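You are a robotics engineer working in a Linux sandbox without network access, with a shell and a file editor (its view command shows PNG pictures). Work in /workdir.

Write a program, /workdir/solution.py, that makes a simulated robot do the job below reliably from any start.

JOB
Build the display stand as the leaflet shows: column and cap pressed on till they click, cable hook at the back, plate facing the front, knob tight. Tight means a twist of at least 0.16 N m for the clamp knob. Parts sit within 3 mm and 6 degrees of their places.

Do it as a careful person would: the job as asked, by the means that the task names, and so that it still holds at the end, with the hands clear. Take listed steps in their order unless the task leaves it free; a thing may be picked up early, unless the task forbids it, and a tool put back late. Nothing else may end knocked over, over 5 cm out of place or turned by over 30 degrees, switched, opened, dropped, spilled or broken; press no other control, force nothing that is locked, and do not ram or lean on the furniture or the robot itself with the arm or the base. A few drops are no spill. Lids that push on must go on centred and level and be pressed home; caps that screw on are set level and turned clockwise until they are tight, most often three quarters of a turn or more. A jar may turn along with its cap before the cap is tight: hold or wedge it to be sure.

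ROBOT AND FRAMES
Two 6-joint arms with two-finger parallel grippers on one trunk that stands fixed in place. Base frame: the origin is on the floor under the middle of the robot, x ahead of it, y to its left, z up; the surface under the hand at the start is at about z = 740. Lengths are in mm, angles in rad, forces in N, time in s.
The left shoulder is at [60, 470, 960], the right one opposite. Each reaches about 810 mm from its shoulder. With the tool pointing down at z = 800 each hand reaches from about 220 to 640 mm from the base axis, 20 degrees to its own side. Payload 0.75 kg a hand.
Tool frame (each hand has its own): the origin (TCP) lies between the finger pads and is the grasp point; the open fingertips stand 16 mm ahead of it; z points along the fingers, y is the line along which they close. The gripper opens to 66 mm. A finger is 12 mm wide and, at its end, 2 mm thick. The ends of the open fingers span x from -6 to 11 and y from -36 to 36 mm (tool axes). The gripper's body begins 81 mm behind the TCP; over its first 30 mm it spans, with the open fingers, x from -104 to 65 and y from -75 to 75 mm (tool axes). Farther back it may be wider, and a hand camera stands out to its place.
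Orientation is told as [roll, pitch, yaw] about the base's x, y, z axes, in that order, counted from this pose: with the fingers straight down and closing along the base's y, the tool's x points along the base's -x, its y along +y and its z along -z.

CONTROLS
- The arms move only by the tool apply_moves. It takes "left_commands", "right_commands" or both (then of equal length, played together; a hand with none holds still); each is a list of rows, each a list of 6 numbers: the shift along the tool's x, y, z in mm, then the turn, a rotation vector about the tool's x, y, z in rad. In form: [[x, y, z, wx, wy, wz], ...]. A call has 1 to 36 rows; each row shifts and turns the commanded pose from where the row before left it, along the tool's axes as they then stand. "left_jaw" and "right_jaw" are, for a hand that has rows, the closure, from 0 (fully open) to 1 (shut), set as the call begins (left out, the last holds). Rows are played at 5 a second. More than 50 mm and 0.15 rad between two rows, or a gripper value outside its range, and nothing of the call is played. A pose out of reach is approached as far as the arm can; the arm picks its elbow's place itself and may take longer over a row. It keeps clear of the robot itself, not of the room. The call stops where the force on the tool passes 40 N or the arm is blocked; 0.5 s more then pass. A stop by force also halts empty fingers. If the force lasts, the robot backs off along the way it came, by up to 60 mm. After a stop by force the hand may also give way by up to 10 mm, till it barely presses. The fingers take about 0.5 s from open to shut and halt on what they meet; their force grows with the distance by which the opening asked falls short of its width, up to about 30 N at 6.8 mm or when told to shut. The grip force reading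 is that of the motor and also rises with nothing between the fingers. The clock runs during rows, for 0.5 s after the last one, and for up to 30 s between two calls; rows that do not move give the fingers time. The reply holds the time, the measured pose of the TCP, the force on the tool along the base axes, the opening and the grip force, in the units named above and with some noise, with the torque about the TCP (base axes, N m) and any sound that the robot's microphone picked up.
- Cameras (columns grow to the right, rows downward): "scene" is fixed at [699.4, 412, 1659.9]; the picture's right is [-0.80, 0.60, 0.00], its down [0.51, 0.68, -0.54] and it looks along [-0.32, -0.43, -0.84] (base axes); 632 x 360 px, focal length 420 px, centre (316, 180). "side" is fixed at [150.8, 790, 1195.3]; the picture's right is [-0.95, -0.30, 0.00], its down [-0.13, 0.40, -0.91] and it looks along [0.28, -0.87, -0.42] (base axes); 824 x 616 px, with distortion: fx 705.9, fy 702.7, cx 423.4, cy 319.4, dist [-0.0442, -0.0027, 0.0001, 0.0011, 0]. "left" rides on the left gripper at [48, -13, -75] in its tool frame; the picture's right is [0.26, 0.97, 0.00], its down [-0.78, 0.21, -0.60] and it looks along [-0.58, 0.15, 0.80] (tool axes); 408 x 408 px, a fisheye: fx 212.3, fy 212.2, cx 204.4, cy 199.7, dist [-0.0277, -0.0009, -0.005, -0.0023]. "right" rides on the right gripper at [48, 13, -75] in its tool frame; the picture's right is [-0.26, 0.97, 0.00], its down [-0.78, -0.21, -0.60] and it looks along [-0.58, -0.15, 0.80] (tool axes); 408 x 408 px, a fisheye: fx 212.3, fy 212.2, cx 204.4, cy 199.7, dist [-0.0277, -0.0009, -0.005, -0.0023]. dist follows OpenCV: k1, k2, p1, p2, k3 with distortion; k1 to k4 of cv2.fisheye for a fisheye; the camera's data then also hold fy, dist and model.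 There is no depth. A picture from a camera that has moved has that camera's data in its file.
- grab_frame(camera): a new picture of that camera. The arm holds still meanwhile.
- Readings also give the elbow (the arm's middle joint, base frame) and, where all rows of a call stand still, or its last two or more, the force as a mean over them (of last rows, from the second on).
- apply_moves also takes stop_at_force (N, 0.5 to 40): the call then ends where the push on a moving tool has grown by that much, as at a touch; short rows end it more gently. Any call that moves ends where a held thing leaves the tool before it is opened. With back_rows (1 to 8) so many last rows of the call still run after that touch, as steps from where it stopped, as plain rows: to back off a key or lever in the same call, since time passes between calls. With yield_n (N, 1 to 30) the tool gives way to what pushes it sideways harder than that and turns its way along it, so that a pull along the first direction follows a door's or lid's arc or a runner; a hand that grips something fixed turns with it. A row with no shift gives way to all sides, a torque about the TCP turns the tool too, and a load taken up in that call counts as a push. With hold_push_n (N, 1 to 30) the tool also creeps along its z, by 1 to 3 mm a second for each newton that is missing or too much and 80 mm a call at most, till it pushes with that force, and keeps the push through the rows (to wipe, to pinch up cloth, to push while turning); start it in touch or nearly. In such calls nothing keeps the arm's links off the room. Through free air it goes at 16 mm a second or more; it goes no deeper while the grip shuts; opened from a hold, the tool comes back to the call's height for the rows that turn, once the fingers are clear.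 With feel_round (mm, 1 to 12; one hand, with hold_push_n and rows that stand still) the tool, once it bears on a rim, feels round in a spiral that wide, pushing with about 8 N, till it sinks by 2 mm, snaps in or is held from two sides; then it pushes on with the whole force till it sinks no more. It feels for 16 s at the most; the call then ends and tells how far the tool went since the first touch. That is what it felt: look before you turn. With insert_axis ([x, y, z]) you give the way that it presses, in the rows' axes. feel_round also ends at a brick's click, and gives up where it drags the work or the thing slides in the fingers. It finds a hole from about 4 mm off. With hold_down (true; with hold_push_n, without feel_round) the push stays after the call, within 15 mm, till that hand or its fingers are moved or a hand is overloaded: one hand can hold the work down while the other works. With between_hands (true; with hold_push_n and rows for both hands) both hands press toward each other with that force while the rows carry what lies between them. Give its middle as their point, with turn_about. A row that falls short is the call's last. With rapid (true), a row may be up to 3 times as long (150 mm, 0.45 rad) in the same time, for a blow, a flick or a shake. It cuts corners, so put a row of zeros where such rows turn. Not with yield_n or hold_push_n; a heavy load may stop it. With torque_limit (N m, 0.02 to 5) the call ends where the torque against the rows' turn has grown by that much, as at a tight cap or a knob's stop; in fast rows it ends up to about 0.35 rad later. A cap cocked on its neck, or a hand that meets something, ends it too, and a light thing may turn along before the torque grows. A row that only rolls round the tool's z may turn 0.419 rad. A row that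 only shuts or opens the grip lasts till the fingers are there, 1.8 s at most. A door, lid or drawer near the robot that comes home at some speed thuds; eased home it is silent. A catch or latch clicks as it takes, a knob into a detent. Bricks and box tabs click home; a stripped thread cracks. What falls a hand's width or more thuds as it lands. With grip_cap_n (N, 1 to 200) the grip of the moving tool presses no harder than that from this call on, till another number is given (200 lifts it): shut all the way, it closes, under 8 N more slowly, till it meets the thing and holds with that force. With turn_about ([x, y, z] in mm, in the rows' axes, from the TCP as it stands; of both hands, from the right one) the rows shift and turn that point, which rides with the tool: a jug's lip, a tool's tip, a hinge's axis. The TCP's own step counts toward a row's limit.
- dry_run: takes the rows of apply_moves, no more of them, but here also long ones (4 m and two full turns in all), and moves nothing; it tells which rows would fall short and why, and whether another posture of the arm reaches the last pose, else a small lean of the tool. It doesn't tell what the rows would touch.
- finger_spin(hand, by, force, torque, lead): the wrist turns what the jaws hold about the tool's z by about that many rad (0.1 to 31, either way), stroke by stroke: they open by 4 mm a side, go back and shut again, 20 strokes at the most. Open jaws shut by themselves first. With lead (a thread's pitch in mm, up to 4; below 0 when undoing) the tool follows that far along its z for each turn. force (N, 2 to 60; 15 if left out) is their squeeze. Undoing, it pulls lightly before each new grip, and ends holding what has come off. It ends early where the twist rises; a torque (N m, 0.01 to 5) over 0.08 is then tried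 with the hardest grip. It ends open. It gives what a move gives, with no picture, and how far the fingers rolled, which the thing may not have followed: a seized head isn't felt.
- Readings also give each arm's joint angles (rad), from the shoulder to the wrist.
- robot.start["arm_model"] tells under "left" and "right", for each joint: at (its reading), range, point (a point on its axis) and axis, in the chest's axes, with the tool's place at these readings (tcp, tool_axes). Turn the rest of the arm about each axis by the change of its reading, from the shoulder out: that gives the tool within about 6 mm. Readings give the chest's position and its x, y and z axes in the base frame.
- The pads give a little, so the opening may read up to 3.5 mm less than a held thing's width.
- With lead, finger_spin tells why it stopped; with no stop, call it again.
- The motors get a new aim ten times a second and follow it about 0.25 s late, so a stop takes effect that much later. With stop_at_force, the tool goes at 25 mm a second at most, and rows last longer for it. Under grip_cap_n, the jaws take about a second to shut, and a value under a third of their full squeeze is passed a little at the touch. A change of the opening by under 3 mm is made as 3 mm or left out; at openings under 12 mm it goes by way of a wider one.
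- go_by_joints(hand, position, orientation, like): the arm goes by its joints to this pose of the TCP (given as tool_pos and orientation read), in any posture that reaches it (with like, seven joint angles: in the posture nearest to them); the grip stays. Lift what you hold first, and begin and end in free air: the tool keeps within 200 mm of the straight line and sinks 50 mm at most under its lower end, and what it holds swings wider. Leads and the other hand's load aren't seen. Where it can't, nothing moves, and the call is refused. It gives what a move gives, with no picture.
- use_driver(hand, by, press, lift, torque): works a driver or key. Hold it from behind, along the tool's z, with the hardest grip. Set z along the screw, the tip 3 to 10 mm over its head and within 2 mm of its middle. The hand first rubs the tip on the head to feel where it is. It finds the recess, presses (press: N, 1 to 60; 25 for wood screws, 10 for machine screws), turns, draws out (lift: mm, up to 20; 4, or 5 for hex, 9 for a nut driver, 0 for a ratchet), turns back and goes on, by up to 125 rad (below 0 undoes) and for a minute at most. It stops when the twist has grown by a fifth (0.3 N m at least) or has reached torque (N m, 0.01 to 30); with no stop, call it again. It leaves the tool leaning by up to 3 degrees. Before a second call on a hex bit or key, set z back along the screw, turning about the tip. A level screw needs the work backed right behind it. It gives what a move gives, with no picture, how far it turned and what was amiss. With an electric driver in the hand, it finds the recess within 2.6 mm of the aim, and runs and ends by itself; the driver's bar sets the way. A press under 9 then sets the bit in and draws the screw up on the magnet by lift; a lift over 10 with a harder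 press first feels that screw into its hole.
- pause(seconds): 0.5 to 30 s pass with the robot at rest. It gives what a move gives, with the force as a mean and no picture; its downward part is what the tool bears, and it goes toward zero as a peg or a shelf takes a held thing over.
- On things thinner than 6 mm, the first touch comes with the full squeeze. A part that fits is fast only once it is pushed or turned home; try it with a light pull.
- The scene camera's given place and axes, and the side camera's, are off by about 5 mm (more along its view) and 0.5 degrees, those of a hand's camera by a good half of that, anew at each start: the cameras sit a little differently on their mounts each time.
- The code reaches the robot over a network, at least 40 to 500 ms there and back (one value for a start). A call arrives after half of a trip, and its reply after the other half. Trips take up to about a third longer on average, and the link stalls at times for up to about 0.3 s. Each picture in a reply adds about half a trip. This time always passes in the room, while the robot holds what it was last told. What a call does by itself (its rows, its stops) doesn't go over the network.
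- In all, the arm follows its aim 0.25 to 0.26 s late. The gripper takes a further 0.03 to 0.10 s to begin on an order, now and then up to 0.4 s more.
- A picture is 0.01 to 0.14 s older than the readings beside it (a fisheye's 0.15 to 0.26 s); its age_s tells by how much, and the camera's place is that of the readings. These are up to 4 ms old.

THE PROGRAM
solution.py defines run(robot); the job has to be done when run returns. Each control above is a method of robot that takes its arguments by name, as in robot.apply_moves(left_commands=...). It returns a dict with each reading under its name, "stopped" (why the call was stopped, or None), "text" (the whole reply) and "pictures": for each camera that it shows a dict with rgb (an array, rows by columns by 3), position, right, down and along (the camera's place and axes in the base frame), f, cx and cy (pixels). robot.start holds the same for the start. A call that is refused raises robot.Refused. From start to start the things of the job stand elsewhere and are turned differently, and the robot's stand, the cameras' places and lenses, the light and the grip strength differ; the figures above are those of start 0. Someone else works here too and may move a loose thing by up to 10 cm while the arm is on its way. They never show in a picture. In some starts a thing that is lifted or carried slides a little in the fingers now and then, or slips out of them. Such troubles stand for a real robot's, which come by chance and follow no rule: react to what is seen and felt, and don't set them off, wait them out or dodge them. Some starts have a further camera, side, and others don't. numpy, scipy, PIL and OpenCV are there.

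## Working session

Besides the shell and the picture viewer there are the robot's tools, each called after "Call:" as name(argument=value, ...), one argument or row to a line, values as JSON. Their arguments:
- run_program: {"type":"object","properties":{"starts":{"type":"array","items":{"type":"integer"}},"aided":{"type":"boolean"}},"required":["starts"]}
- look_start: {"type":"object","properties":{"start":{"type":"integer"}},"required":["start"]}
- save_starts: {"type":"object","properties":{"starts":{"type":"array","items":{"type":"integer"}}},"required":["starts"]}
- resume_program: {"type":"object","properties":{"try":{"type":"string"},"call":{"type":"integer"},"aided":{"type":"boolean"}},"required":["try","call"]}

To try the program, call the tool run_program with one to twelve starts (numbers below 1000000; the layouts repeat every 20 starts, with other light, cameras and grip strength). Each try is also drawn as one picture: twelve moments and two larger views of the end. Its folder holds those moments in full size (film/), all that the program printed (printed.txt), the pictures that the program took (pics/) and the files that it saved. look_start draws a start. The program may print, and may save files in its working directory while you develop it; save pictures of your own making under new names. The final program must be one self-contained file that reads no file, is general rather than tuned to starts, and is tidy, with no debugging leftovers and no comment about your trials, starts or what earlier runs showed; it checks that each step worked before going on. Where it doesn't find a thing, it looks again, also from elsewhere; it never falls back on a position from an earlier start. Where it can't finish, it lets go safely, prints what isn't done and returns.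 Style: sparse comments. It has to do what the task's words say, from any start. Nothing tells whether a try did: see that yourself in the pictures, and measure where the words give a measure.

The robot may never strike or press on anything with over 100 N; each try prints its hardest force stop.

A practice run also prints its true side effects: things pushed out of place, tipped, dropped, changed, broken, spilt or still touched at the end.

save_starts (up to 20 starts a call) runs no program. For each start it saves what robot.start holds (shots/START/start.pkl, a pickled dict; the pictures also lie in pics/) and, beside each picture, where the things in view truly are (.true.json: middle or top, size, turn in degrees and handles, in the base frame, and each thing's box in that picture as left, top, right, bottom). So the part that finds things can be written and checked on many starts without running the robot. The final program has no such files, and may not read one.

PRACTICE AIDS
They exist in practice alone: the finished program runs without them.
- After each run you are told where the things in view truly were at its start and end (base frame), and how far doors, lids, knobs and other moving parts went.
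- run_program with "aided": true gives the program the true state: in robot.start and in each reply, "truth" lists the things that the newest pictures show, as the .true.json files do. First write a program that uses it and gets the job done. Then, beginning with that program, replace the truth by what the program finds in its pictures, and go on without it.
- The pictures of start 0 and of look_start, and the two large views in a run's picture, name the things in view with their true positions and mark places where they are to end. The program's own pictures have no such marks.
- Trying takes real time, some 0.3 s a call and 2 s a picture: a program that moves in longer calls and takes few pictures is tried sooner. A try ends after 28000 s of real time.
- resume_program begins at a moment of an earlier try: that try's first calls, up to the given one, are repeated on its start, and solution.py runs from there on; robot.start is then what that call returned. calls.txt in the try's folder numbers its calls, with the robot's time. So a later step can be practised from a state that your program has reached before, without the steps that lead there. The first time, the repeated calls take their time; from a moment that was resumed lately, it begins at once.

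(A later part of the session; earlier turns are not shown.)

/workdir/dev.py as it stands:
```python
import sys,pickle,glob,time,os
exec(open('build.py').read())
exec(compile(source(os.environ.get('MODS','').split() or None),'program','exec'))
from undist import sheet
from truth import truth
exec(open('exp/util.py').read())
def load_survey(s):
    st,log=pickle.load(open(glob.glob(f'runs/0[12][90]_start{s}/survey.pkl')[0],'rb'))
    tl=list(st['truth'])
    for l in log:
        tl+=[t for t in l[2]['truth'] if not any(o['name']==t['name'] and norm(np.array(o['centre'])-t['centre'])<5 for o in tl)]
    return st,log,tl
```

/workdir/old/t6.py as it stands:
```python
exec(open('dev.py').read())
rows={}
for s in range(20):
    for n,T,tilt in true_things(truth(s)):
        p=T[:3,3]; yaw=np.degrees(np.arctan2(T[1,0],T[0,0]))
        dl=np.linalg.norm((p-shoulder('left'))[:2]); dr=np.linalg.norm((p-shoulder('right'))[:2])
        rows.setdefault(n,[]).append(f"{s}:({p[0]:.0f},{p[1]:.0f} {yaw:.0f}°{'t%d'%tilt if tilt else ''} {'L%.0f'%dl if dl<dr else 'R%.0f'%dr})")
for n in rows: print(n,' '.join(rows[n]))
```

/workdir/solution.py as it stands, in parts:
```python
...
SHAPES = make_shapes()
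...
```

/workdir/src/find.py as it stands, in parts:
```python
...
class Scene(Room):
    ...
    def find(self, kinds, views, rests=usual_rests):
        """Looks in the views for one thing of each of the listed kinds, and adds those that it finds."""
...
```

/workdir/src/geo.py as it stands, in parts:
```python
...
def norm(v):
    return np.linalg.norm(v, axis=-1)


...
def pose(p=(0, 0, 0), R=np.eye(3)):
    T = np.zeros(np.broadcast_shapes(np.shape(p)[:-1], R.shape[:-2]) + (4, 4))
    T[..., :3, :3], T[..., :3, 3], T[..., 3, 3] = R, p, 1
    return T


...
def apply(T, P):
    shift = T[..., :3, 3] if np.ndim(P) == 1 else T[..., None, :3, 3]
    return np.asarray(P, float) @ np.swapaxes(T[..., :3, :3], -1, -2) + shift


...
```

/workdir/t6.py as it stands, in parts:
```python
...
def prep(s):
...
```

```bash
cd /workdir && cat src/room.py src/plan.py src/find.py
```

```text
# Keeping clear of things

FAR = 30.0
FLOOR = block(-500, 1500, -1500, 1500, 0, TABLE)
PLATFORM = block(-200, 185, -600, 600, 700, 836)
FOREARM = block(0, FORE + 25, -32, 32, -32, 32)
JAWS = block(-25, 30, -60, 60, -80, 16)


class Cloud:
    """Points on a body, each with a margin, in small groups."""

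    def __init__(self, points, margins, cell=30.0, size=16):
        group = np.unique(np.floor(points / cell), axis=0, return_inverse=True)[1].ravel()
        members = [np.flatnonzero(group == g) for g in range(group.max() + 1)]
        index = np.array([np.resize(m[i:i + size], size) for m in members for i in range(0, len(m), size)])
        self.points, self.margins = points[index], np.broadcast_to(margins, len(points))[index]
        self.centres = self.points.mean(1)
        self.radii = (norm(self.points - self.centres[:, None]) + self.margins).max(1)

    def gap(self, poses, obstacles, limit=FAR):
        """For each pose of the body, its distance from the obstacles, up to the limit."""
        best = np.full(len(poses), float(limit))
        for shape, T in obstacles:
            local = inv(T) @ poses
            outside = np.clip(np.abs(apply(local, self.centres) - shape.centre) - shape.half, 0, None)
            i, j = np.nonzero(norm(outside) < self.radii + limit)
            if len(i):
                np.minimum.at(best, i, (shape.distance(apply(local[i], self.points[j])) - self.margins[j]).min(1))
        return best


def finger_cloud():
    fine, coarse = FINGER.skin(4), FINGER.skin(9)
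    return np.r_[fine[fine[:, 2] > -10], coarse[coarse[:, 2] <= -10]]


FINGER_POINTS = finger_cloud()
FOREARM_CLOUD = Cloud(np.outer(np.arange(0, FORE + 1, 20), [1, 0, 0]), 36.0)
SKINS = {kind: shape.skin(6) for kind, shape in SHAPES.items() if kind != "board"}


def hand_cloud(arm, width, held=None, grip=None):
    """The hand with its fingers this far apart, and a kind of part that it holds at the pose grip."""
    finger = FINGER_POINTS + [0, width / 2, 0]
    points = np.r_[finger, finger * [1, -1, 1], arm.skin]
    margins = np.clip(-points[:, 2] / 16, 0, 6)
    if held:
        points, margins = np.r_[points, apply(grip, SKINS[held])], np.r_[margins, np.zeros(len(SKINS[held]))]
    return Cloud(points, margins)


def bodies(arm):
    fore, tool = arm.links(arm.q)
    return [(arm.body, tool), (JAWS, tool), (FOREARM, fore)]


class Room:
    def __init__(self):
        self.things, self.fixtures = [], []
        self.random = np.random.default_rng(0)

    def obstacles(self, arm, skip=(), partner=True):
        things = [(t.shape, t.where()) for t in self.things if t not in skip and t.root().parent is not arm]
        return [(FLOOR, pose()), (PLATFORM, pose())] + self.fixtures + things + (bodies(arm.partner) if partner else [])

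    def gap(self, arm, q, cloud, obstacles, limit=FAR):
        fore, tool = arm.links(q)
        return np.minimum(cloud.gap(tool, obstacles, limit), FOREARM_CLOUD.gap(fore, obstacles, limit))

    def route(self, arm, goal, cloud, margin=20.0):
        """Joint readings, a row apart, that lead to the goal through free air."""
        obstacles = self.obstacles(arm)
        ends = np.array([arm.q, goal])
        tools = arm.links(ends)[1]
        room_at_ends = self.gap(arm, ends, cloud, obstacles)
        known = {}

        def free(i, j):
            if (i, j) not in known:
                path = joint_line(arm.name, stops[i], stops[j], 14, 0.1)
                away = [norm(difference(T, arm.links(path)[1]) * spread_of(1, 100)) for T in tools]
                need = np.minimum(margin, np.min(room_at_ends[:, None] - 1 + 0.2 * np.array(away), 0))
                known[i, j] = (self.gap(arm, path, cloud, obstacles) >= need).all()
            return known[i, j]

        stops = list(ends)
        for extra in (0, 10, 30, 60):
            while len(stops) < 2 + extra:
                share = self.random.choice([0, 1, self.random.random()])
                T = forward(arm.name, ends[0] + share * (ends[1] - ends[0]))
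                T[:3, 3] += self.random.normal(size=3) * extra + UP * self.random.uniform(20, 200)
                T[:2, 3] += unit((shoulder(arm.name) - T[:3, 3])[:2]) * self.random.uniform(0, 120)
                q = inverse(arm.name, T, ends[0] + share * (ends[1] - ends[0]))
                if np.isfinite(strain(q)):
                    stops.append(q)
            length = norm((np.array(stops)[:, None] - stops) * [1, 1, 1, 0.5, 0.5, 0.3]) + 0.05
            ways = [(0, 1)] + [(0, i, 1) for i in range(2, len(stops))]
            ways += [(0, i, j, 1) for i, j in itertools.permutations(range(2, len(stops)), 2)]
            for way in sorted(ways, key=lambda w: length[w[:-1], w[1:]].sum()):
                legs = sorted(zip(way, way[1:]), key=lambda leg: min(leg))
                if all(known.get(leg, True) for leg in legs) and all(free(*leg) for leg in legs):
                    return np.concatenate([joint_line(arm.name, stops[i], stops[j]) for i, j in zip(way, way[1:])])
        raise Trouble(f"no free way for the {arm.name} arm")

    def travel(self, arm, goal, opening=None):
        held = arm.held
        width = arm.width if opening is None else max(opening, arm.width)
        path = self.route(arm, goal, hand_cloud(arm, width, held and held.kind, held and held.T))
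        eased = np.vstack([(arm.q + path[0]) / 2, path[:-1], (3 * path[-1] + np.vstack([arm.q, path])[-2]) / 4, goal])
        stopped = arm.follow(eased, opening, learn=False)
        if stopped:
            raise Trouble(f"the {arm.name} arm was stopped: {stopped}")


def joint_line(hand, a, b, step=26.0, turn=0.12):
    T = forward(hand, a + np.linspace(0, 1, 9)[:, None] * (b - a))
    d = difference(T[:-1], T[1:])
    count = int(8 * max(norm(d[:, :3]).max() / step, norm(d[:, 3:]).max() / turn, np.abs(b - a).max() / 8 / 0.15)) + 1
    return a + np.linspace(0, 1, count + 1)[1:, None] * (b - a)


# Choosing grasps

PAD = np.array([3.0, 0.0, 10.0])
TILTS = np.radians(np.arange(-30, 61, 7.5))
STEEP = np.radians(np.arange(-30, 121, 7.5))

# Where the pads go: point, width there, number of directions, tilts, extra cost
HOLDS = {
    "foot": [((0, 0, 32), 29, 4, TILTS, 0)],
    "column": [((0, 0, z), 36, 4, STEEP, cost) for z, cost in ((175, 0), (150, 0), (115, 0.1), (80, 0.4), (45, 0.8))],
    "boot": [((0, 0, 11), 51, 4, TILTS, 0)],
    "clip": [((0, 0, 9.5), 47, 2, TILTS, 0)],
    "spacer": [((0, 0, 21), 45, 4, STEEP, 0)],
    "arm": [((38, 0, 20), 26, 2, TILTS, 0), ((0, 0, 20), 49, 2, TILTS, 0.2)],
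    "washer": [((0, 0, 3), 26, 24, TILTS, 0)],
    "plate": [((0, 0, 17), 26, 2, TILTS, 0)],
    "cap": [((0, 0, 12), 37, 4, TILTS, 0)],
    "knob": [((0, 0, 12), 31.5, 24, [0.0], 0)],
}


class Grasps:
    """All ways to hold a kind of part. Those of one family differ only by a turn that leaves the part the same."""

    def __init__(self, kind, arm):
        rows = []
        for index, (point, width, count, tilts, cost) in enumerate(HOLDS[kind]):
            for tilt, k in itertools.product(tilts, range(count)):
                tool = aim(point, 2 * np.pi * k / count, tilt) @ pose(-PAD)
                rows.append((tool, width, cost + 0.5 * tilt ** 2 + 0.3 * (tilt < -0.01), (index, tilt, k * (TURNS[kind] == 1))))
        self.tool, self.width, self.cost = (np.array([row[i] for row in rows]) for i in range(3))
        self.family = np.unique([row[3] for row in rows], axis=0, return_inverse=True)[1].ravel()
        for width in np.unique(self.width):
            mine = np.flatnonzero(self.width == width)
            cramped = hand_cloud(arm, width + 8).gap(self.tool[mine], [(SHAPES[kind], pose())]) < 0.5
            self.cost[mine[cramped]] = np.inf

    def best_of_family(self, cost):
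        best = np.full(self.family.max() + 1, np.inf)
        np.minimum.at(best, self.family, cost)
        return best[self.family]


def opening_for(width):
    return min(width + 20, OPEN)


def pose_cost(room, arm, tools, width, obstacles, least=0.8):
    """For each row of tool poses, to be run through one after another: strain, and the risk of touching things."""
    q = arm.solve(tools[:, :1])
    q = arm.solve(tools, q)
    cost = strain(q).max(1) + 2 * (np.abs(np.diff(q, axis=1)).max((1, 2)) > 0.9)
    for opening in np.unique(width):
        k = np.flatnonzero(np.isfinite(cost) & (width == opening))
        if len(k):
            gap = room.gap(arm, q[k].reshape(-1, 6), hand_cloud(arm, opening), obstacles, 8).reshape(len(k), -1).min(1)
            cost[k] += np.where(gap < least, np.inf, 0.01 * (8 - gap) ** 2)
    return cost


def pick_cost(room, arm, grasps, part, T, lift=45.0):
    G = T @ grasps.tool
    tools = np.stack([backed(G, 50), backed(G, 25), G, raised(G, lift)], 1)
    obstacles = room.obstacles(arm, [part], partner=False)
    cost = pose_cost(room, arm, tools, np.array([opening_for(w) for w in grasps.width]), obstacles)
    return cost + grasps.cost


# Finding things by their colours and outlines

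TINT = {"board": "light", "foot": "dark", "boot": "dark", "cap": "dark", "arm": "dark", "spacer": "grey",
        "column": "pale", "clip": "red", "knob": "red", "plate": "blue", "washer": "gold"}
BAND = 12.0
ON_PEG = {"plate": pose([0, 0, 38.7], ry(0.055)), "washer": pose(8 * UP)}
LYING_LOOSE = spread_of([5, 5, 4], [0.1, 0.1, 0.08])
RANDOM = np.random.default_rng(0)


def soft(x):
    return 0.5 + 0.5 * np.tanh(x / 2)


def tint_maps(image):
    """How far each pixel has each tint, judged against the green mat."""
    r, g, b = np.moveaxis(cv2.GaussianBlur(image, (0, 0), 0.8) + 4, -1, 0)
    ratios = np.log(np.stack([r / g, b / g, (r + g + b) / 3], -1))
    mat = ratios[(ratios[..., 0] < -0.16) & (ratios[..., 1] < -0.08) & (ratios[..., 2] > 4)]
    warm, cold, bright = np.moveaxis(ratios - (np.median(mat, 0) if len(mat) > 1500 else [-0.28, -0.22, 4.75]), -1, 0)
    maps = {"green": soft((0.17 - warm) / 0.04) * soft((0.15 - cold) / 0.04),
            "red": soft((warm - 0.68) / 0.06) * soft((cold + 0.35) / 0.06),
            "blue": soft((cold - 0.2) / 0.03) * soft((cold - warm + 0.1) / 0.04),
            "gold": soft((-0.25 - cold) / 0.06) * soft((warm - 0.4) / 0.04) * soft((0.8 - warm) / 0.06)}
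    plain = np.clip(1 - sum(maps.values()), 0, 1)
    for name, share in (("dark", -bright), ("grey", 0.3 - bright), ("pale", bright + 0.3), ("light", bright - 0.1)):
        maps[name] = plain * soft(share / 0.09)
    return maps


def edge_field(image):
    """The strength of the edges from 0 to 1, as a vector at twice the angle of their normals."""
    smooth = cv2.GaussianBlur(image, (0, 0), 0.7)
    gy, gx = np.gradient(smooth, axis=(0, 1))
    field = cv2.GaussianBlur(np.stack([(gx * gx - gy * gy).mean(-1), 2 * (gx * gy).mean(-1)], -1), (0, 0), 0.7)
    return field / (norm(field) + (2.5 + 0.06 * smooth.mean(-1)) ** 2)[..., None]


class Scan:
    """A view prepared for searching, with the gripper and the given things blanked out."""

    def __init__(self, view, known=()):
        self.view = view
        height, width = view.rgb.shape[:2]
        uv = np.stack(np.meshgrid(np.arange(1.5, width, 4), np.arange(1.5, height, 4)), -1)
        hidden = view.hidden(900 * view.rays(uv.reshape(-1, 2)), [(t.shape, t.where()) for t in known])
        hidden = cv2.resize(hidden.reshape(uv.shape[:2]).astype(np.float32), (width, height))
        self.clear = hidden < 0.15
        self.tints, self.field = tint_maps(view.image), edge_field(view.image) * self.clear[..., None]

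    def maps(self, kind):
        own = self.tints[TINT[kind]]
        other = {"board": self.tints["green"], "column": self.tints["dark"]}.get(kind, 1 - own)
        return np.dstack([self.field, np.where(self.clear, own, 0.5), np.where(self.clear, other, 0.6)]).astype(np.float32)

    def seeds(self, kind):
        """Directions from the camera toward patches of the tint by which a kind of thing is known."""
        size = (36 if kind == "column" else 2 * SHAPES[kind].half[:2].min()) * self.view.f[0] / (self.view.node.T[2, 3] - TABLE)
        patch = cv2.GaussianBlur(self.tints[TINT[kind].replace("pale", "dark")] * self.clear, (0, 0), max(0.33 * size, 2))
        v, u = np.nonzero((patch > 0.12) & (patch == ndimage.maximum_filter(patch, int(0.5 * size) + 3)))
        return self.view.rays(np.c_[u, v][np.argsort(-patch[v, u])]) @ self.view.node.T[:3, :3].T


def thinned(points, count):
    return points[np.linspace(0, len(points) - 1, min(count, len(points))).astype(int)]


class Pattern:
    """How a kind of thing looks at about the pose X in the camera's frame: edges, and spots in and around it."""

    def __init__(self, view, maps, kind, X):
        self.view, self.maps = view, maps
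        shape, eye = SHAPES[kind], inv(X)[:3, 3]
        p, t, m, weight, contour = shape.outline(eye, max(1, len(shape.axis) // 220))
        n = view.linearise(X, p, t, m)[1]
        self.normals = np.c_[n[:, 0] ** 2 - n[:, 1] ** 2, 2 * n[:, 0] * n[:, 1]] * (weight / weight.sum())[:, None]
        inside = SPOTS[kind][~shape.blocked(SPOTS[kind] + 1.5 * unit(eye - SPOTS[kind]), eye)]
        around = (p + 3 * norm(eye - p)[:, None] / view.f[0] * m)[contour]
        around = around[~shape.blocked(around + 700 * unit(around - eye), eye)]
        if kind == "column":
            inside, around = inside[inside[:, 2] > BAND + 2], inside[inside[:, 2] < BAND - 1]
        if kind == "board":
            out, depth = unit(m * [1, 1, 0]), np.resize([4, 8, 14, 22], (len(p), 1))
            inside, around = p - depth * out, p + 0.8 * depth * out
        self.points = np.r_[p, inside, around]
        self.ends = len(p), len(p) + len(inside)

    def rate(self, X):
        """For each of the poses X, how well the edges, the colours inside and those around agree, from 0 to 1."""
        seen = self.view.sample(self.view.project(apply(X, self.points)), self.maps)
        edges, inside, around = np.split(seen, self.ends, axis=1)
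        colours = [part.sum(1) / max(part.shape[1], 1) for part in (inside[..., 2], around[..., 3])]
        return np.stack([dot(edges[..., :2], self.normals).clip(0, None).sum(1), *colours], -1)

    def merit(self, X):
        return self.rate(X) @ [0.5, 0.3, 0.2]

    def improve(self, X, covariance, count=400, rounds=12):
        """The best pose near X, found by drawing ever closer samples."""
        mean, spread, stiffness = np.zeros(6), covariance, np.linalg.inv(covariance)
        for _ in range(rounds):
            d = mean + RANDOM.normal(size=(count, 6)) @ np.linalg.cholesky(spread).T
            best = d[np.argsort(0.002 * dot(d @ stiffness, d) - self.merit(moved(X, d)))[:count // 14]]
            mean, spread = best.mean(0), 0.75 * np.cov(best.T) + 0.25 * spread
        return moved(X, mean)


def surface_spots(kind):
    points = SHAPES[kind].skin(4 if kind != "board" else 100)
    points = RANDOM.permutation(points[np.abs(SHAPES[kind].distance(points)) < 0.3])
    return np.r_[points[:130], points[points[:, 2] < BAND][:50 * (kind == "column")]]


SPOTS = {kind: surface_spots(kind) for kind in SHAPES}


def scout(sight, kind, scan, tries=1):
    """Gives a sight the pose that a wide search finds as its hint."""
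    guess, maps = sight.guess(), scan.maps(kind)
    covariance = 2 * sight.view.node.belief.covariance(guess) + np.diag(spread_of(0.3, 0.003) ** 2)
    pattern = Pattern(sight.view, maps, kind, guess.T)
    found = np.array([pattern.improve(guess.T, covariance) for _ in range(tries)])
    sight.hint = found[pattern.merit(found).argmax()]


class Border(Sight):
    """A sight of the board that, while it seeks far and wide, heeds only steps from cream to green."""

    def __init__(self, scan, board):
        super().__init__(scan.view, board.shape, board.place, [])
        self.contrast = (scan.tints["green"] - scan.tints["light"]).astype(np.float32)

    def search(self, uv, n, spread):
        if spread < 3:
            return super().search(uv, n, spread)
        s = np.arange(-2.5 * spread - 2, 2.5 * spread + 2.1)
        side = self.view.sample(uv[:, None] + s[:, None] * n[:, None], self.contrast)
        step, s = ((side[:, 4:] - side[:, :-4]).clip(0, 2) / 2) ** 2, s[2:-2]
        k = (step * np.exp(-0.5 * (s / (1.5 * spread)) ** 2)).argmax(1)
        return s[k], step[np.arange(len(k)), k]


def usual_rests(kind):
    return [ON_PEG[kind]] if kind in ON_PEG else RESTS[kind][:1 + (kind == "column")]


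class Scene(Room):
    """What is known of the things on the table."""

    def __init__(self, belief):
        super().__init__()
        self.belief = belief
        self.board = Thing(belief, "board", pose([470, -60, BOARD_TOP], rz(np.pi)), spread_of([70, 70, 0.3], [0.001, 0.001, 0.06]))
        self.things.append(self.board)

    def parts(self, kind):
        return [t for t in self.things if t.kind == kind]

    def sight(self, view, thing):
        return Sight(view, thing.shape, thing.place, [t for t in self.things if t is not thing])

    def lose(self, thing):
        self.things.remove(thing)
        thing.forget()

    def ground(self, p):
        on_board = self.board.shape.distance(apply(inv(self.board.T), lift(p[..., :2], BOARD_TOP - 4))) < 0
        return np.where(on_board, BOARD_TOP, TABLE)

    def on_table(self, p):
        x, y, _ = apply(inv(self.board.T), p)
        return -290 < x < 190 and abs(y) < 560 and (x > -175 or abs(y) > 230)

    def anchor(self, view):
        """Ties a view to the board, however far off its camera is read."""
        scan = Scan(view)
        sight = Border(scan, self.board)
        spreads = (20, 18, 16, 12, 10, 8, 6, 4, 3, 2, 1.5, 1, 1)
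        if self.belief.sigma(sight.guess())[:3].max() > 25:
            scout(sight, "board", scan, 3)
            spreads = (0, 0) + spreads
        return bool(self.belief.absorb([sight], spreads, 0.6))

    def guesses(self, scan, kind, rests):
        """Rough poses in which a kind of thing may be lying in a view, with their merits."""
        view, maps, shape = scan.view, scan.maps(kind), SHAPES[kind]
        eye, to_camera = view.node.T[:3, 3], inv(view.node.T)
        marks = [(0, 0, BAND / 2), (0, 0, COLUMN_LENGTH - 5)] if kind == "column" else [MIDDLES[kind]]
        shifts = np.linspace(-1, 1, 9) * (14 if shape.reach < 50 or kind == "column" else 24)
        shifts = pose(lift(list(itertools.product(shifts, shifts)), 0))
        rays = [r for r in scan.seeds(kind) if r[2] < -0.4 and any(
            self.on_table(eye + r * (z - eye[2]) / r[2]) for z in (TABLE + 20, TABLE + 2 * shape.half[2]))]
        found = []
        for ray, rest, mark in itertools.product(rays[:8], rests, marks):
            upright = abs(rest[2, 2]) > 0.99
            offset = apply(rest, mark)
            spot = eye + ray * (BOARD_TOP + offset[2] - eye[2]) / ray[2]
            spot = eye + ray * (self.ground(spot) + offset[2] - eye[2]) / ray[2]
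            if not self.on_table(spot) or (kind == "column" and not upright and mark[2] > BAND):
                continue
            period = 2 * np.pi / (TURNS[kind] if upright else 1)
            radius = norm(apply(rest, shape.points - mark) - rest[:3, 3] * 1.0)[:].max() if not upright else norm((shape.points - mark)[:, :2]).max()
            best = []
            for yaw in np.linspace(0, period, int(period * min(radius, 110) / 8) + 1, endpoint=False):
                T = pose(spot, rz(yaw)) @ pose(-offset) @ rest
                merit = Pattern(view, maps, kind, to_camera @ T).merit(to_camera @ shifts @ T)
                best.append((merit.max(), shifts[merit.argmax()] @ T))
            found.append(max(best, key=lambda b: b[0]))
        return sorted(found, key=lambda b: -b[0])

    def try_out(self, kind, T, scan, scans):
        """Adds a thing near the pose T and fits it to all the views. Returns it, and how well it fits."""
        about_middle = Guess(pose(apply(T, MIDDLES[kind])))
        thing = Thing(self.belief, kind, about_middle, LYING_LOOSE * spread_of(1, min(1, 60 / SHAPES[kind].reach)))
        thing.become(thing.guess() @ (inv(about_middle.T) @ T), np.zeros(6))
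        sights = [self.sight(s.view, thing) for s in scans]
        scout(sights[scans.index(scan)], kind, scan)
        self.belief.update(sights, HINTED)
        self.things.append(thing)
        X = [inv(s.view.node.T) @ thing.T for s in scans]
        colours = [Pattern(s.view, s.maps(kind), kind, x).rate(x[None])[0] for s, x in zip(scans, X)]
        weight = np.array([s.count for s in sights]) + 1e-3
        edges = sum(s.support for s in sights) / (weight.sum() + 10)
        return thing, edges, np.average(colours, 0, weight)

    def find(self, kinds, views, rests=usual_rests):
        """Looks in the views for one thing of each of the listed kinds, and adds those that it finds."""
        scans = [Scan(view, self.things[1:]) for view in views]
        candidates = []
        for kind in dict.fromkeys(kinds):
            rough = [(merit, T, scan) for scan in scans for merit, T in self.guesses(scan, kind, rests(kind))]
            tried = []
            for merit, T, scan in sorted(rough, key=lambda r: -r[0]):
                middle = apply(T, MIDDLES[kind])
                if len(tried) > 1 + kinds.count(kind) or any(norm(middle - m) < 15 for m in tried):
                    continue
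                tried.append(middle)
                saved = self.belief.save()
                thing, edges, colours = self.try_out(kind, T, scan, scans)
                candidates.append((edges * colours[1], kind, thing.T, scan, merit, edges, colours))
                self.lose(thing)
                self.belief.restore(saved)
        return candidates
```

```bash
cd /workdir && cat exp/util.py exp/aid.py exp/ck.py exp/j.py exp/e10.py exp/e12.py exp/e13.py exp/e14.py exp/e15.py t6.py t7.py truth.py show.py
```

```text
import pickle,time
np.set_printoptions(suppress=True,linewidth=170,precision=2)
NAMES={'display stand foot':('foot',(55,0,28)),'column boot':('boot',(0,0,10)),'cable clip':('clip',(-14,0,7)),'height spacer':('spacer',(0,0,17.5)),'stand arm':('arm',(29.5,0,39.5)),'swivel washer':('washer',(0,0,2.5)),'mounting plate':('plate',(18,0,13)),'stand column':('column',(0,0,100)),'clamp knob':('knob',(0,0,8.5)),'column cap':('cap',(0,0,9)),'cream parts board':('board',(0,0,26))}
def true_things(tl):
    out=[]
    for t in tl:
        if t['name'] not in NAMES: continue
        n,c=NAMES[t['name']]; R=rz(np.radians(t['yaw']-90))
        if n=='plate': R=R@ry(np.radians(3))
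        T=pose(np.array(t['centre'])-R@c,R)
        if n not in('plate','washer') and not t['tilt']: T[2,3]=748 if n=='board' else t['foot_top_z'][0]
        out.append((n,T,t['tilt']))
    return out
LOG=[]
def overlay(view,items,scale=2,gamma=0.7):
    im=cv2.resize((255*(view.rgb/255.)**gamma).astype(np.uint8),None,fx=scale,fy=scale,interpolation=cv2.INTER_CUBIC)
    for shape,X,others in items:
        p,t,m,w,c=view.edges(shape,X,others)
        if not len(p): continue
        uv,n,J=view.linearise(X,p,t,m); o,st=view.search(uv,n,1)
        for q,a,b in zip(uv,o,st):
            cv2.circle(im,tuple(((q+0.5)*scale*16-8).astype(int)),12,(0,255,0) if abs(a)<0.8 and b>0.3 else (255,0,255),-1,cv2.LINE_AA,4)
    return im
def snap(view,things,tag):
    im=overlay(view,[(t.shape,inv(view.node.T)@t.where(),[(o.shape,o.where()) for o in things if o is not t]) for t in things])
    LOG.append(tag); cv2.imwrite(f'v{len(LOG):03d}_{tag}.jpg',im[...,::-1])
def fmt(T): return f'({T[0,3]:.1f},{T[1,3]:.1f},{T[2,3]:.1f} y{np.degrees(heading(T)):.1f} t{np.degrees(lean(T)):.1f})'
class Lab:
    def __init__(s,robot):
        s.robot=robot; s.b=Belief(); s.room=Room()
        s.L,s.R=[Arm(robot,s.b,h) for h in SIDE]; s.L.partner,s.R.partner=s.R,s.L
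        s.t={}
        tl=list(robot.start['truth'])
        for n,T,tilt in true_things(tl):
            t=Thing(s.b,n,T,spread_of([.7,.7,.2],[.001,.001,.01]) if not tilt and n not in('plate','washer') else spread_of(2,.05))
            s.t[n if n not in s.t else n+'2']=t; s.room.things.append(t)
        bx=s.t['board'].T[0,3]; w=Shape(); w.solid([[bx+165+x,y,z] for y in(-600,600) for x,z in((0,740),(135,1010),(300,740),(300,1010))]); s.room.fixtures.append((w.done(),pose()))
        s.room.fixtures.append((block(-5,5,-5,5,0,60),s.t['board'].T@pose([*PLATE_PEG,0])))
        s.room.fixtures.append((block(-5,5,-5,5,0,8),s.t['board'].T@pose([*WASHER_PEG,0])))
        print(list(s.t))
        for a in (s.L,s.R):
            v=View(robot.start['pictures'][a.name],a.mount,pose(),a.width); e=finger_edges(a.width)
            si=Sight(v,e,lambda:Guess(pose())); s.b.update([si],WIDE); print('mount',a.name,si.score,difference(a.given_mount,a.mount.T))
    def look(s,a,tag,spreads=FINE,only=None,show=True):
        v=a.picture(); v.screens=bodies(a.partner)
        T=s.room.things; S=[Sight(v,t.shape,t.place,[o for o in T if o is not t]) for t in (only or T)]
        good=s.b.absorb(S,spreads)
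        if show: print(tag,' '.join(f"{x.place.__self__.kind}:{x.score:.2f}/{x.count:.0f}{'' if x in good else '!'}" for x in S if x.count>8))
        snap(v,T,tag); v.node.forget(); return v
    def survey(s):
        for a in (s.L,s.R):
            g=SIDE[a.name]
            for i,G in enumerate((aim([330,-150*g,1030],0,-0.2),aim([330,-300*g,1000],0,-0.3),aim([380,-120*g,1000],0.8*g,-0.2),aim([400,-130*g,930],0.5*g,0.3),aim([330,-280*g,950],-0.5*g,0.0))):
                s.room.travel(a,a.solve(G))
                if i==0:
                    v=a.picture(); si=[Sight(v,t.shape,t.place,[o for o in s.room.things if o is not t]) for t in (s.t['board'],s.t['foot'])]
                    sv=s.b.save(); s.b.update(si,(16,14,12,10,8,6,4,3,2,1.5,1,1)); print('first',[x.score for x in si]); v.node.forget()
                s.look(a,'survey',WIDE if i<2 else FINE)
            print(a.name,'offsets',np.degrees(a.offsets.T),s.b.sigma(a.place()))
_call=Arm.call
CALLS=[0]
def call(self,control,**o):
    r=_call(self,control,**o); CALLS[0]+=1
    for l in r['text'].split('\n'):
        if not l.startswith(('t:','left_','right_','chest','stops so far')) and 'joints allow' not in l and l.strip(): print('   >>',control,l[:300])
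    return r
Arm.call=call
import pickle,io,os
class Counter:
    def __init__(s,robot,n=0): s.__dict__.update(r=robot,n=n,start=robot.start,Refused=robot.Refused,truth=robot.start.get('truth'))
    def __getattr__(s,k):
        f=getattr(s.r,k)
        def g(**o):
            r=f(**o); s.n+=1
            if 'truth' in r and r.get('pictures'): s.truth=r['truth']
            return r
        return g
def ck_save(job,name):
    robot=job.robot; ids={id(v):k for k,v in SHAPES.items()}
    class P(pickle.Pickler):
        def persistent_id(self,o):
            if isinstance(o,type) and globals().get(o.__name__) is o: return ('class',o.__name__)
            if o is robot: return ('robot',0)
            if id(o) in ids: return ('shape',ids[id(o)])
    with open(f'ck_{robot.n:04d}_{name}.pkl','wb') as f: P(f).dump(job)
def ck_load(robot,path):
    robot=Counter(robot,int(os.path.basename(path).split('_')[1]))
    class U(pickle.Unpickler):
        def persistent_load(self,p): return globals()[p[1]] if p[0]=='class' else robot if p[0]=='robot' else SHAPES[p[1]]
    return U(open(path,'rb')).load()
def pr(*a): print(*a)
class J(Lab):
    def choose(s,a,part,seat,entry,depth):
        g=Grasps(part.kind,a); pc=pick_cost(s.room,a,g,part,part.where())
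        G=seat@g.tool; tools=np.stack([raised(G,entry+15),raised(G,entry),raised(G,depth)],1)
        qc=pose_cost(s.room,a,tools,g.width+10,s.room.obstacles(a,[part],partner=False))
        tot=pc+g.best_of_family(qc); i=tot.argmin()
        pr('choose',part.kind,np.isfinite(pc).sum(),np.isfinite(qc).sum(),tot[i],'tilt',np.degrees(np.pi-lean(g.tool[i])),g.tool[i][:3,3])
        return g.tool[i],g.width[i]
    def pick(s,a,part,g,w,lift=45):
        s.room.travel(a,a.solve(backed(part.where()@g,50)),opening_for(w)); s.look(a,'pre',show=False)
        a.settle(backed(part.where()@g,30),1.2); s.look(a,'pre',show=False)
        G=part.where()@g; a.straight(backed(G,2)); pr('settle',a.settle(G,1),G[:3,3]-a.where()[:3,3])
        a.grip(0); pr('grip',a.width,a.squeeze,a.force)
        part.hand_to(a,spread_of(1.2,0.03)); a.held=part
        s.b.update([Tie(lambda:part.guess()@g,pose(),[30,.4,30,.02,1,.02 if TURNS[part.kind]<24 else 1])],(1,1)); s.look(a,'held',only=[part]); pr(' in hand',difference(inv(g),part.T)*spread_of(1,57.3))
        a.straight(raised(a.where(),lift)); part.loosen(spread_of(.5,0.02)); s.look(a,'lifted',only=[part]); pr(' in hand',difference(inv(g),part.T)*spread_of(1,57.3),a.width)
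    def hover(s,a,part,base,seat,height):
        n=TURNS[part.kind]; S=seat@pose(R=rz(np.arange(n)*2*np.pi/n)); q=a.solve(raised(base.where()@S,height+15)@inv(part.T)); k=strain(q).argmin(); seat=S[k]
        s.room.travel(a,q[k]); part.loosen(spread_of(.5,0.02))
        goal=lambda h: raised(base.where()@seat,h)@inv(part.T)
        for h in (height+10,height+4,height+3):
            s.look(a,'hover',only=None)
            e=a.settle(goal(h),0.6,part.T[:3,3]); pr('  err',e,difference(base.where()@seat,part.where())*spread_of(1,57.3),s.b.sigma(base.place().inverse()@part.place())*spread_of(1,57.3))
        return seat,goal
    def report(s,a,part,base,seat,tag):
        pr(tag,difference(base.where()@seat,part.where())*spread_of(1,57.3),a.force,a.width)
    def release(s,a,part,w,parent,seat):
        a.relax(); a.grip(w+14); a.held=None; part.parent=parent; part.become(seat,spread_of(.4,0.01))

    def thread(s,a,p,base,seat,top,deep,lift=45):
        g,w=s.choose(a,p,base.where()@seat,top,max(top-deep,0)); s.pick(a,p,g,w,lift)
        seat,goal=s.hover(a,p,base,seat,top)
        for k in range(12):
            a.straight(goal(max(top-8,0)),3,learn=False); s.report(a,p,base,seat,'peck')
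            if (inv(base.where()@seat)@p.where())[2,3]<top-4: break
            a.straight(goal(top+3),learn=False); p.loosen(spread_of(.3,0.01)); s.look(a,'again',show=False); a.settle(goal(top+3),0.5,p.T[:3,3]); s.report(a,p,base,seat,'aimed')
        else:
            raise Trouble('failed')
        a.straight(goal(max(top-deep,0)),learn=False); s.report(a,p,base,seat,'down')
        return w,seat,goal
    def presstop(s,a,T,tag):
        G=min((T@aim([0,0,0],k*np.pi/2,0.4)@pose([-7,0,-16]) for k in range(4)),key=lambda G:strain(a.solve(G)))
        s.room.travel(a,a.solve(raised(G,25)),0); a.settle(raised(G,5),0.8); a.straight(G,learn=False); tip=np.array([7,0,16.])
        for f in (5,10,15,20,25,30,34,38):
            a.exert(G,[-UP*f]*3,tip); pr(tag,f,a.where()[:3,3]-G[:3,3],a.force)
            if 'click' in a.reply['text'] or a.reply['stopped']: break
        a.relax(); a.straight(raised(G,30),learn=False)
def run(robot):
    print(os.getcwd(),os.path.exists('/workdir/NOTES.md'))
    s=J(Counter(robot)); s.survey(); L,R,t=s.L,s.R,s.t
    foot,col=t['foot'],t['column']; a=L
    s.room.travel(R,R.solve(aim([330,-300,1050],0,0))); ck_save(s,'surveyed')
    w,seat,goal=s.thread(a,col,foot,pose([0,0,FOOT_TOP]),42,42)
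    for f in (5,10,15,20):
        G=a.where(); a.exert(G,[-UP*f]*3,col.T[:3,3]); s.report(a,col,foot,seat,f'press{f}')
    s.release(a,col,w,foot,seat); a.straight(backed(a.where(),60)); s.look(a,'done'); ck_save(s,'column')
    h0=FOOT_TOP
    for n,hh in (('boot',19.8),('clip',14),('spacer',35),('spacer2',35),('arm',34)):
        p=t[n]; seat=pose([0,0,h0]); top=FOOT_TOP+200-h0; h0+=hh
        if n=='arm': s.room.travel(L,L.solve(aim([330,300,1050],0,0))); a=R
        w,seat,goal=s.thread(a,p,foot,seat,top,80 if n!='arm' else 95)
        s.release(a,p,w,foot,seat); a.straight(backed(a.where(),60)); s.look(a,'done'); ck_save(s,n)
    arm=t['arm']
    for n,h0,hh in (('washer',34.2,5),):
        p=t[n]
        w,seat,goal=s.thread(a,p,arm,pose([70,0,h0]),79-h0,79-h0-4); s.release(a,p,w,arm,seat); a.straight(raised(a.where(),60)); s.look(a,'done'); ck_save(s,n)
    p=t['plate']; seat=pose([70,0,39.2]); g,w=s.choose(a,p,arm.where()@seat,39.8,4); s.pick(a,p,g,w); s.hover(a,p,arm,seat,39.8); ck_save(s,'hover')
def feel(s,a,push,r):
    x=a.call('apply_moves',**{a.name+'_commands':[[0]*6]*2},hold_push_n=push,feel_round=r,insert_axis=list(a.where()[:3,:3].T@-UP)); a.command=a.reading
    return x
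def run(robot):
    s=ck_load(robot,'/workdir/runs/013_start0/ck_0374_hover.pkl'); a=R=s.R; L=s.L; t=s.t; p=t['plate']; arm=t['arm']; foot=t['foot']; seat=pose([70,0,39.2]); top=39.8
    feel(s,a,4,3); s.report(a,p,arm,seat,'felt'); s.look(a,'felt')
    s.release(a,p,26,arm,seat); a.straight(raised(a.where(),60)); p.loosen([0,0,2,0,0,.1]); s.look(a,'done'); pr(fmt(p.T)); ck_save(s,'plate')
    s.room.travel(R,R.solve(aim([330,-300,1050],0,0))); a=L; p=t['cap']; seat=pose([0,0,208])
    g,w=s.choose(a,p,foot.where()@seat,6,0); s.pick(a,p,g,w); seat,goal=s.hover(a,p,foot,seat,6); ck_save(s,'caphover')
    feel(s,a,4,3); s.report(a,p,foot,seat,'felt'); s.look(a,'felt')
    for f in (5,10,15,20):
        G=a.where(); a.exert(G,[-UP*f]*3,p.T[:3,3]); s.report(a,p,foot,seat,f'press{f}')
        if 'heard' in a.reply['text']: break
    s.release(a,p,w,foot,seat); a.straight(raised(a.where(),60)); p.loosen([0,0,3,0,0,0]); s.look(a,'done'); pr(fmt(p.T)); ck_save(s,'cap')
    s.room.travel(L,L.solve(aim([330,300,1050],0,0))); a=R; p=t['knob']
    seat=pose([70,0,65.4]); g,w=s.choose(a,p,arm.where()@seat,14,0); s.pick(a,p,g,w); seat,goal=s.hover(a,p,arm,seat,13.6); ck_save(s,'knobhover')
    feel(s,a,4,3); s.report(a,p,arm,seat,'felt'); s.look(a,'knob'); ck_save(s,'knobon')
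def tr(s,*names):
    for x in s.robot.truth or []:
        if any(n in x['name'] for n in names): pr('   true',{k:v for k,v in x.items() if k not in('box','size','boxes')})
def run(robot):
    s=ck_load(robot,'/workdir/runs/015_start0/ck_0473_knobon.pkl'); a=R=s.R; L=s.L; t=s.t; p=t['knob']; arm=t['arm']; foot=t['foot']; seat=pose([70,0,65.4])
    pl=t['plate']; pl.become(pose([70,0,39.2],ry(0.05)),spread_of(1,.03))
    for i in range(7):
        r=a.call('finger_spin',hand='right',by=6.28,force=15.,torque=0.25,lead=2.); a.command=a.reading; s.report(a,p,arm,seat,f"spun {r['t']}"); pr(r['right_moment'],a.angles); v=a.picture(); v.node.forget(); tr(s,'knob','plate')
        if 'stop' in r['text'].lower().replace('stops so far','') and i>1 and 'twist' in r['text']: break
def tr(s,*names):
    pr('   true',[(x['name'][-5:],x['centre'],x['yaw'],x['tilt']) for x in s.robot.truth or [] if any(n in x['name'] for n in names)])
def run(robot):
    s=ck_load(robot,'/workdir/runs/015_start0/ck_0473_knobon.pkl'); a=R=s.R; L=s.L; t=s.t; p=t['knob']; arm=t['arm']; foot=t['foot']; seat=pose([70,0,65.4])
    pl=t['plate']; pl.become(pose([70,0,39.2],ry(0.05)),spread_of(1,.03))
    def stroke(end,grip,**o):
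        q=a.q; n=int(abs(end-q[5])/0.14)+1
        A=arm.where()@seat; h=(inv(A)@a.where())[2,3]
        out=[]
        for i,th in enumerate(np.linspace(q[5],end,n+1)[1:]):
            T=a.links(np.r_[q[:5],th])[1]
            G=aim(apply(A,[0,0,H[0]]),heading(T@pose(R=DOWN)),0)@pose([-off[0],-off[1],-10])
            out.append(G)
        return a.follow(a.chain(out),learn=False,**o)
    H=[12+7.9]; off=p.T[:3,3].copy()
    stroke(2.4,0,torque_limit=0.25); tr(s,'knob','plate')
    off=-a.flange.T[:3,3]; pr('off',off)
    for i in range(10):
        a.grip(40); pr(a.width); stroke(-2.4,40); H[0]-=0.95; a.settle(aim(apply(arm.where()@seat,[0,0,H[0]]),heading(a.where()@pose(R=DOWN)),0)@pose([-off[0],-off[1],-10]),0.8)
        a.grip(0); w=a.width
        for end in (-1.2,0,1.2,2.4):
            st=stroke(end,0,torque_limit=0.25); pr(' ',i,end,a.angles[5],a.reply['right_moment'],a.force,w,a.width)
            if st: break
        v=a.picture(); v.node.forget(); tr(s,'knob','plate','foot')
        if st: break
        if i==4: ck_save(s,'almost')
    for k in range(6):
        stroke(a.q[5]+0.14,0); pr(' more',a.angles[5],a.reply['right_moment'],a.force,a.width); v=a.picture(); v.node.forget(); tr(s,'knob','plate','foot')
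    a.relax(); a.grip(40); a.straight(raised(a.where(),60)); v=a.picture(); v.node.forget(); tr(s,'knob','plate','foot')
import pickle
def run(robot):
    b=Belief(); room=Room(); L,R=[Arm(robot,b,h) for h in SIDE]; L.partner,R.partner=R,L
    log=[]
    def shot(a):
        r=robot.grab_frame(camera=a.name); log.append((a.name,a.reply,r))
    def go(a,x,y,z,yaw,tilt):
        g=SIDE[a.name]; room.travel(a,inverse(a.name,aim([x,-y*g,z],yaw*g,tilt)))
    for a in (L,R): go(a,290,340,1020,0,0); shot(a)
    for a in (L,R):
        for v in ((360,110,1010,0.5,-0.2),(420,40,1010,0.7,0.15),(530,180,1010,0,0.2),(530,330,1010,-0.6,-0.2),(380,280,1010,0.9,-0.1)):
            go(a,*v); shot(a)
    pickle.dump((robot.start,log),open('survey.pkl','wb'))
import os; os.environ['OPENBLAS_NUM_THREADS']='1'
exec(open('dev.py').read()); cv2.setNumThreads(1)
def prep(s):
    st,log,tl=load_survey(s)
    class Rb: start=st
    b=Belief(); A={h:Arm(Rb,b,h) for h in SIDE}; sc=Scene(b)
    for h,a in A.items():
        v=View(st['pictures'][h],a.mount,pose(),a.width); b.update([Sight(v,finger_edges(a.width),lambda:Guess(pose()))],WIDE)
    V=[];ok=[]
    for i in (3,2,4,5,6,0,8,7,9,10,11,1):
        h,m,g=log[i]
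        for a in A.values(): a.note(m)
        v=A[h].view(g['pictures'][h]); v.screens=bodies(A['left' if h=='right' else 'right']); ok.append(sc.anchor(v)); V.append(v)
    return sc,V,ok,true_things(tl)
if __name__=='__main__':
  for s in map(int,sys.argv[1:]):
    t0=time.time(); sc,V,ok,TT=prep(s)
    T=[T for n,T,_ in TT if n=='board'][0]
    print(s,''.join(str(int(o)) for o in ok),difference(T,sc.board.T)*spread_of(1,57.3),round(time.time()-t0,1),flush=True)
exec(open('t6.py').read().replace("if __name__=='__main__'","if 0")); exec(open('exp/aid.py').read().split('class Lab')[0])
ims=[]
old=Scene.anchor
def anchor(self,view):
    r=old(self,view); s=Sight(view,self.board.shape,self.board.place,[]); s.measure(s.guess().T,1,True)
    im=overlay(view,[(self.board.shape,s.guess().T,[])],1); cv2.putText(im,f'{r} {s.score:.2f} {s.count:.0f}',(5,20),0,0.6,(255,255,0),2); ims.append(im); return r
Scene.anchor=anchor
out=[]
for s,idx in ((22,(0,1,2,3)),(27,(0,1)),(21,(0,)),(29,(0,))):
    ims.clear(); prep(s); out+=[ims[i] for i in idx]
sheet(out,4,'pics/a.png')
sc,V,ok,TT=prep(22); S=Scan(V[0]); t=S.tints
out+=[(255*np.dstack([t['light'],t['green'],t['dark']])*S.clear[...,None]).astype(np.uint8),(255*np.dstack([t['red'],t['gold'],t['blue']])).astype(np.uint8),(255*np.dstack([norm(S.field)]*3)).astype(np.uint8),(255*np.dstack([t['grey'],t['pale'],t['grey']])).astype(np.uint8)]
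sheet(out,4,'pics/a.png')
import json,glob,pickle
def truth(s):
    out=[]
    for f in sorted(glob.glob(f'shots/{s}/pics/*.true.json')):
        for t in json.load(open(f))['things']:
            if not any(o['name']==t['name'] and o.get('centre')==t.get('centre') for o in out): out.append(t)
    return out
if __name__=='__main__':
    T={s:truth(s) for s in range(20)}
    names=sorted({t['name'] for s in T for t in T[s]})
    for n in names:
        print('==',n)
        L=[]
        for s in T:
            for t in T[s]:
                if t['name']==n:
                    if 'size' not in t: L.append(f'{s}:{t}'); continue
                    L.append(f"{s}:({t['centre'][0]:.0f},{t['centre'][1]:.0f},{t['centre'][2]:.0f} y{t['yaw']:.0f}"+(f" t{t['tilt']}" if t['tilt'] else '')+')')
        print(' '.join(L))
    for s in range(20):
        d=pickle.load(open(f'shots/{s}/start.pkl','rb'))
        print(s,[ (k,p['rgb'].shape[:2],round(p['f'])) for k,p in d['pictures'].items() if k!='right'])
import sys,glob,cv2,numpy as np
from undist import sheet
d=sorted(glob.glob(f'runs/{sys.argv[1]}*'))[0]; F=sorted(glob.glob(d+'/v*.jpg'))
if len(sys.argv)==2: print(' '.join(f.split('/')[-1][1:-4] for f in F)); sys.exit()
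ims=[]
for a in sys.argv[2:]:
    f=[x for x in F if x.split('/')[-1].startswith('v%03d'%int(a))][0]; im=cv2.imread(f)[...,::-1].copy()
    cv2.putText(im,f.split('/')[-1][1:-4],(5,20),0,0.6,(255,255,0),2); ims.append(im)
n=1 if len(ims)==1 else 2 if len(ims)<=4 else 3
if len(ims)>2: ims=[cv2.resize(i,None,fx=.8 if n==2 else .6,fy=.8 if n==2 else .6,interpolation=cv2.INTER_AREA) for i in ims]
sheet(ims,n,'pics/a.png')
```

```bash
cd /workdir && cat > t8.py <<'EOF'
exec(open('t6.py').read().replace("if __name__=='__main__'","if 0"))
KINDS=['foot','arm','plate','knob','clip','washer','boot','cap','spacer','spacer','column']
def err(kind,T,TT):
    return min(((norm(apply(T,SHAPES[kind].centre)-apply(U,SHAPES[kind].centre))),t) for n,U,t in TT+[(kind,pose(),0)] if n==kind)
for s in map(int,sys.argv[1:]):
    t0=time.time(); sc,V,ok,TT=prep(s)
    V=[v for v,o in zip(V,ok) if o]
    t1=time.time()
    C=sc.find(KINDS,V)
    print('==',s,round(t1-t0,1),round(time.time()-t1,1))
    for c in C:
        e=err(c[1],c[2],TT)
        print(f'  {c[1]:7s} {c[0]:.2f} merit {c[4]:.2f} edges {c[5]:.2f}',c[6],f'err {e[0]:.0f} {e[1]}')
EOF
python3 t8.py 30
```

```text
== 30 3.4 124.8
  foot    0.60 merit 0.78 edges 0.80 [0.57 0.74 0.89] err 1 0
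  foot    0.06 merit 0.47 edges 0.11 [0.13 0.55 0.65] err 61 0
  foot    0.60 merit 0.47 edges 0.80 [0.57 0.75 0.88] err 7 0
  arm     0.48 merit 0.64 edges 0.75 [0.54 0.64 0.9 ] err 1 0
  arm     0.10 merit 0.51 edges 0.16 [0.15 0.66 0.55] err 372 0
  arm     0.04 merit 0.51 edges 0.14 [0.11 0.25 0.86] err 751 0
  plate   0.30 merit 0.73 edges 0.57 [0.49 0.52 0.95] err 4 3
  plate   0.02 merit 0.36 edges 0.14 [0.14 0.14 0.87] err 263 3
  knob    0.61 merit 0.81 edges 0.79 [0.72 0.76 0.98] err 1 0
  knob    0.29 merit 0.56 edges 0.52 [0.45 0.55 0.84] err 456 0
  knob    0.09 merit 0.56 edges 0.24 [0.22 0.38 0.77] err 452 0
  clip    0.24 merit 0.72 edges 0.49 [0.46 0.49 0.78] err 9 0
  clip    0.12 merit 0.42 edges 0.30 [0.25 0.4  0.8 ] err 3 0
  clip    0.06 merit 0.40 edges 0.19 [0.15 0.29 0.8 ] err 410 0
  washer  0.17 merit 0.60 edges 0.51 [0.43 0.33 0.97] err 1 0
  washer  0.08 merit 0.51 edges 0.26 [0.16 0.31 0.76] err 759 0
  washer  0.16 merit 0.50 edges 0.30 [0.28 0.54 0.77] err 777 0
  boot    0.31 merit 0.81 edges 0.47 [0.55 0.65 0.74] err 9 0
  boot    0.22 merit 0.61 edges 0.31 [0.28 0.7  0.55] err 656 0
  boot    0.06 merit 0.58 edges 0.31 [0.4  0.21 0.8 ] err 172 0
  cap     0.66 merit 0.84 edges 0.85 [0.83 0.78 0.95] err 2 0
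  cap     0.29 merit 0.83 edges 0.45 [0.48 0.65 0.65] err 108 0
  cap     0.17 merit 0.75 edges 0.47 [0.51 0.36 0.7 ] err 223 0
  spacer  0.38 merit 0.78 edges 0.73 [0.64 0.51 0.89] err 1 0
  spacer  0.30 merit 0.70 edges 0.35 [0.45 0.87 0.41] err 75 0
  spacer  0.46 merit 0.68 edges 0.57 [0.54 0.8  0.44] err 3 0
  spacer  0.36 merit 0.65 edges 0.44 [0.48 0.82 0.75] err 619 0
  column  0.45 merit 0.68 edges 0.55 [0.49 0.81 0.49] err 3 0
  column  0.30 merit 0.65 edges 0.37 [0.33 0.81 0.39] err 298 0
  column  0.13 merit 0.62 edges 0.21 [0.23 0.62 0.7 ] err 84 0
```

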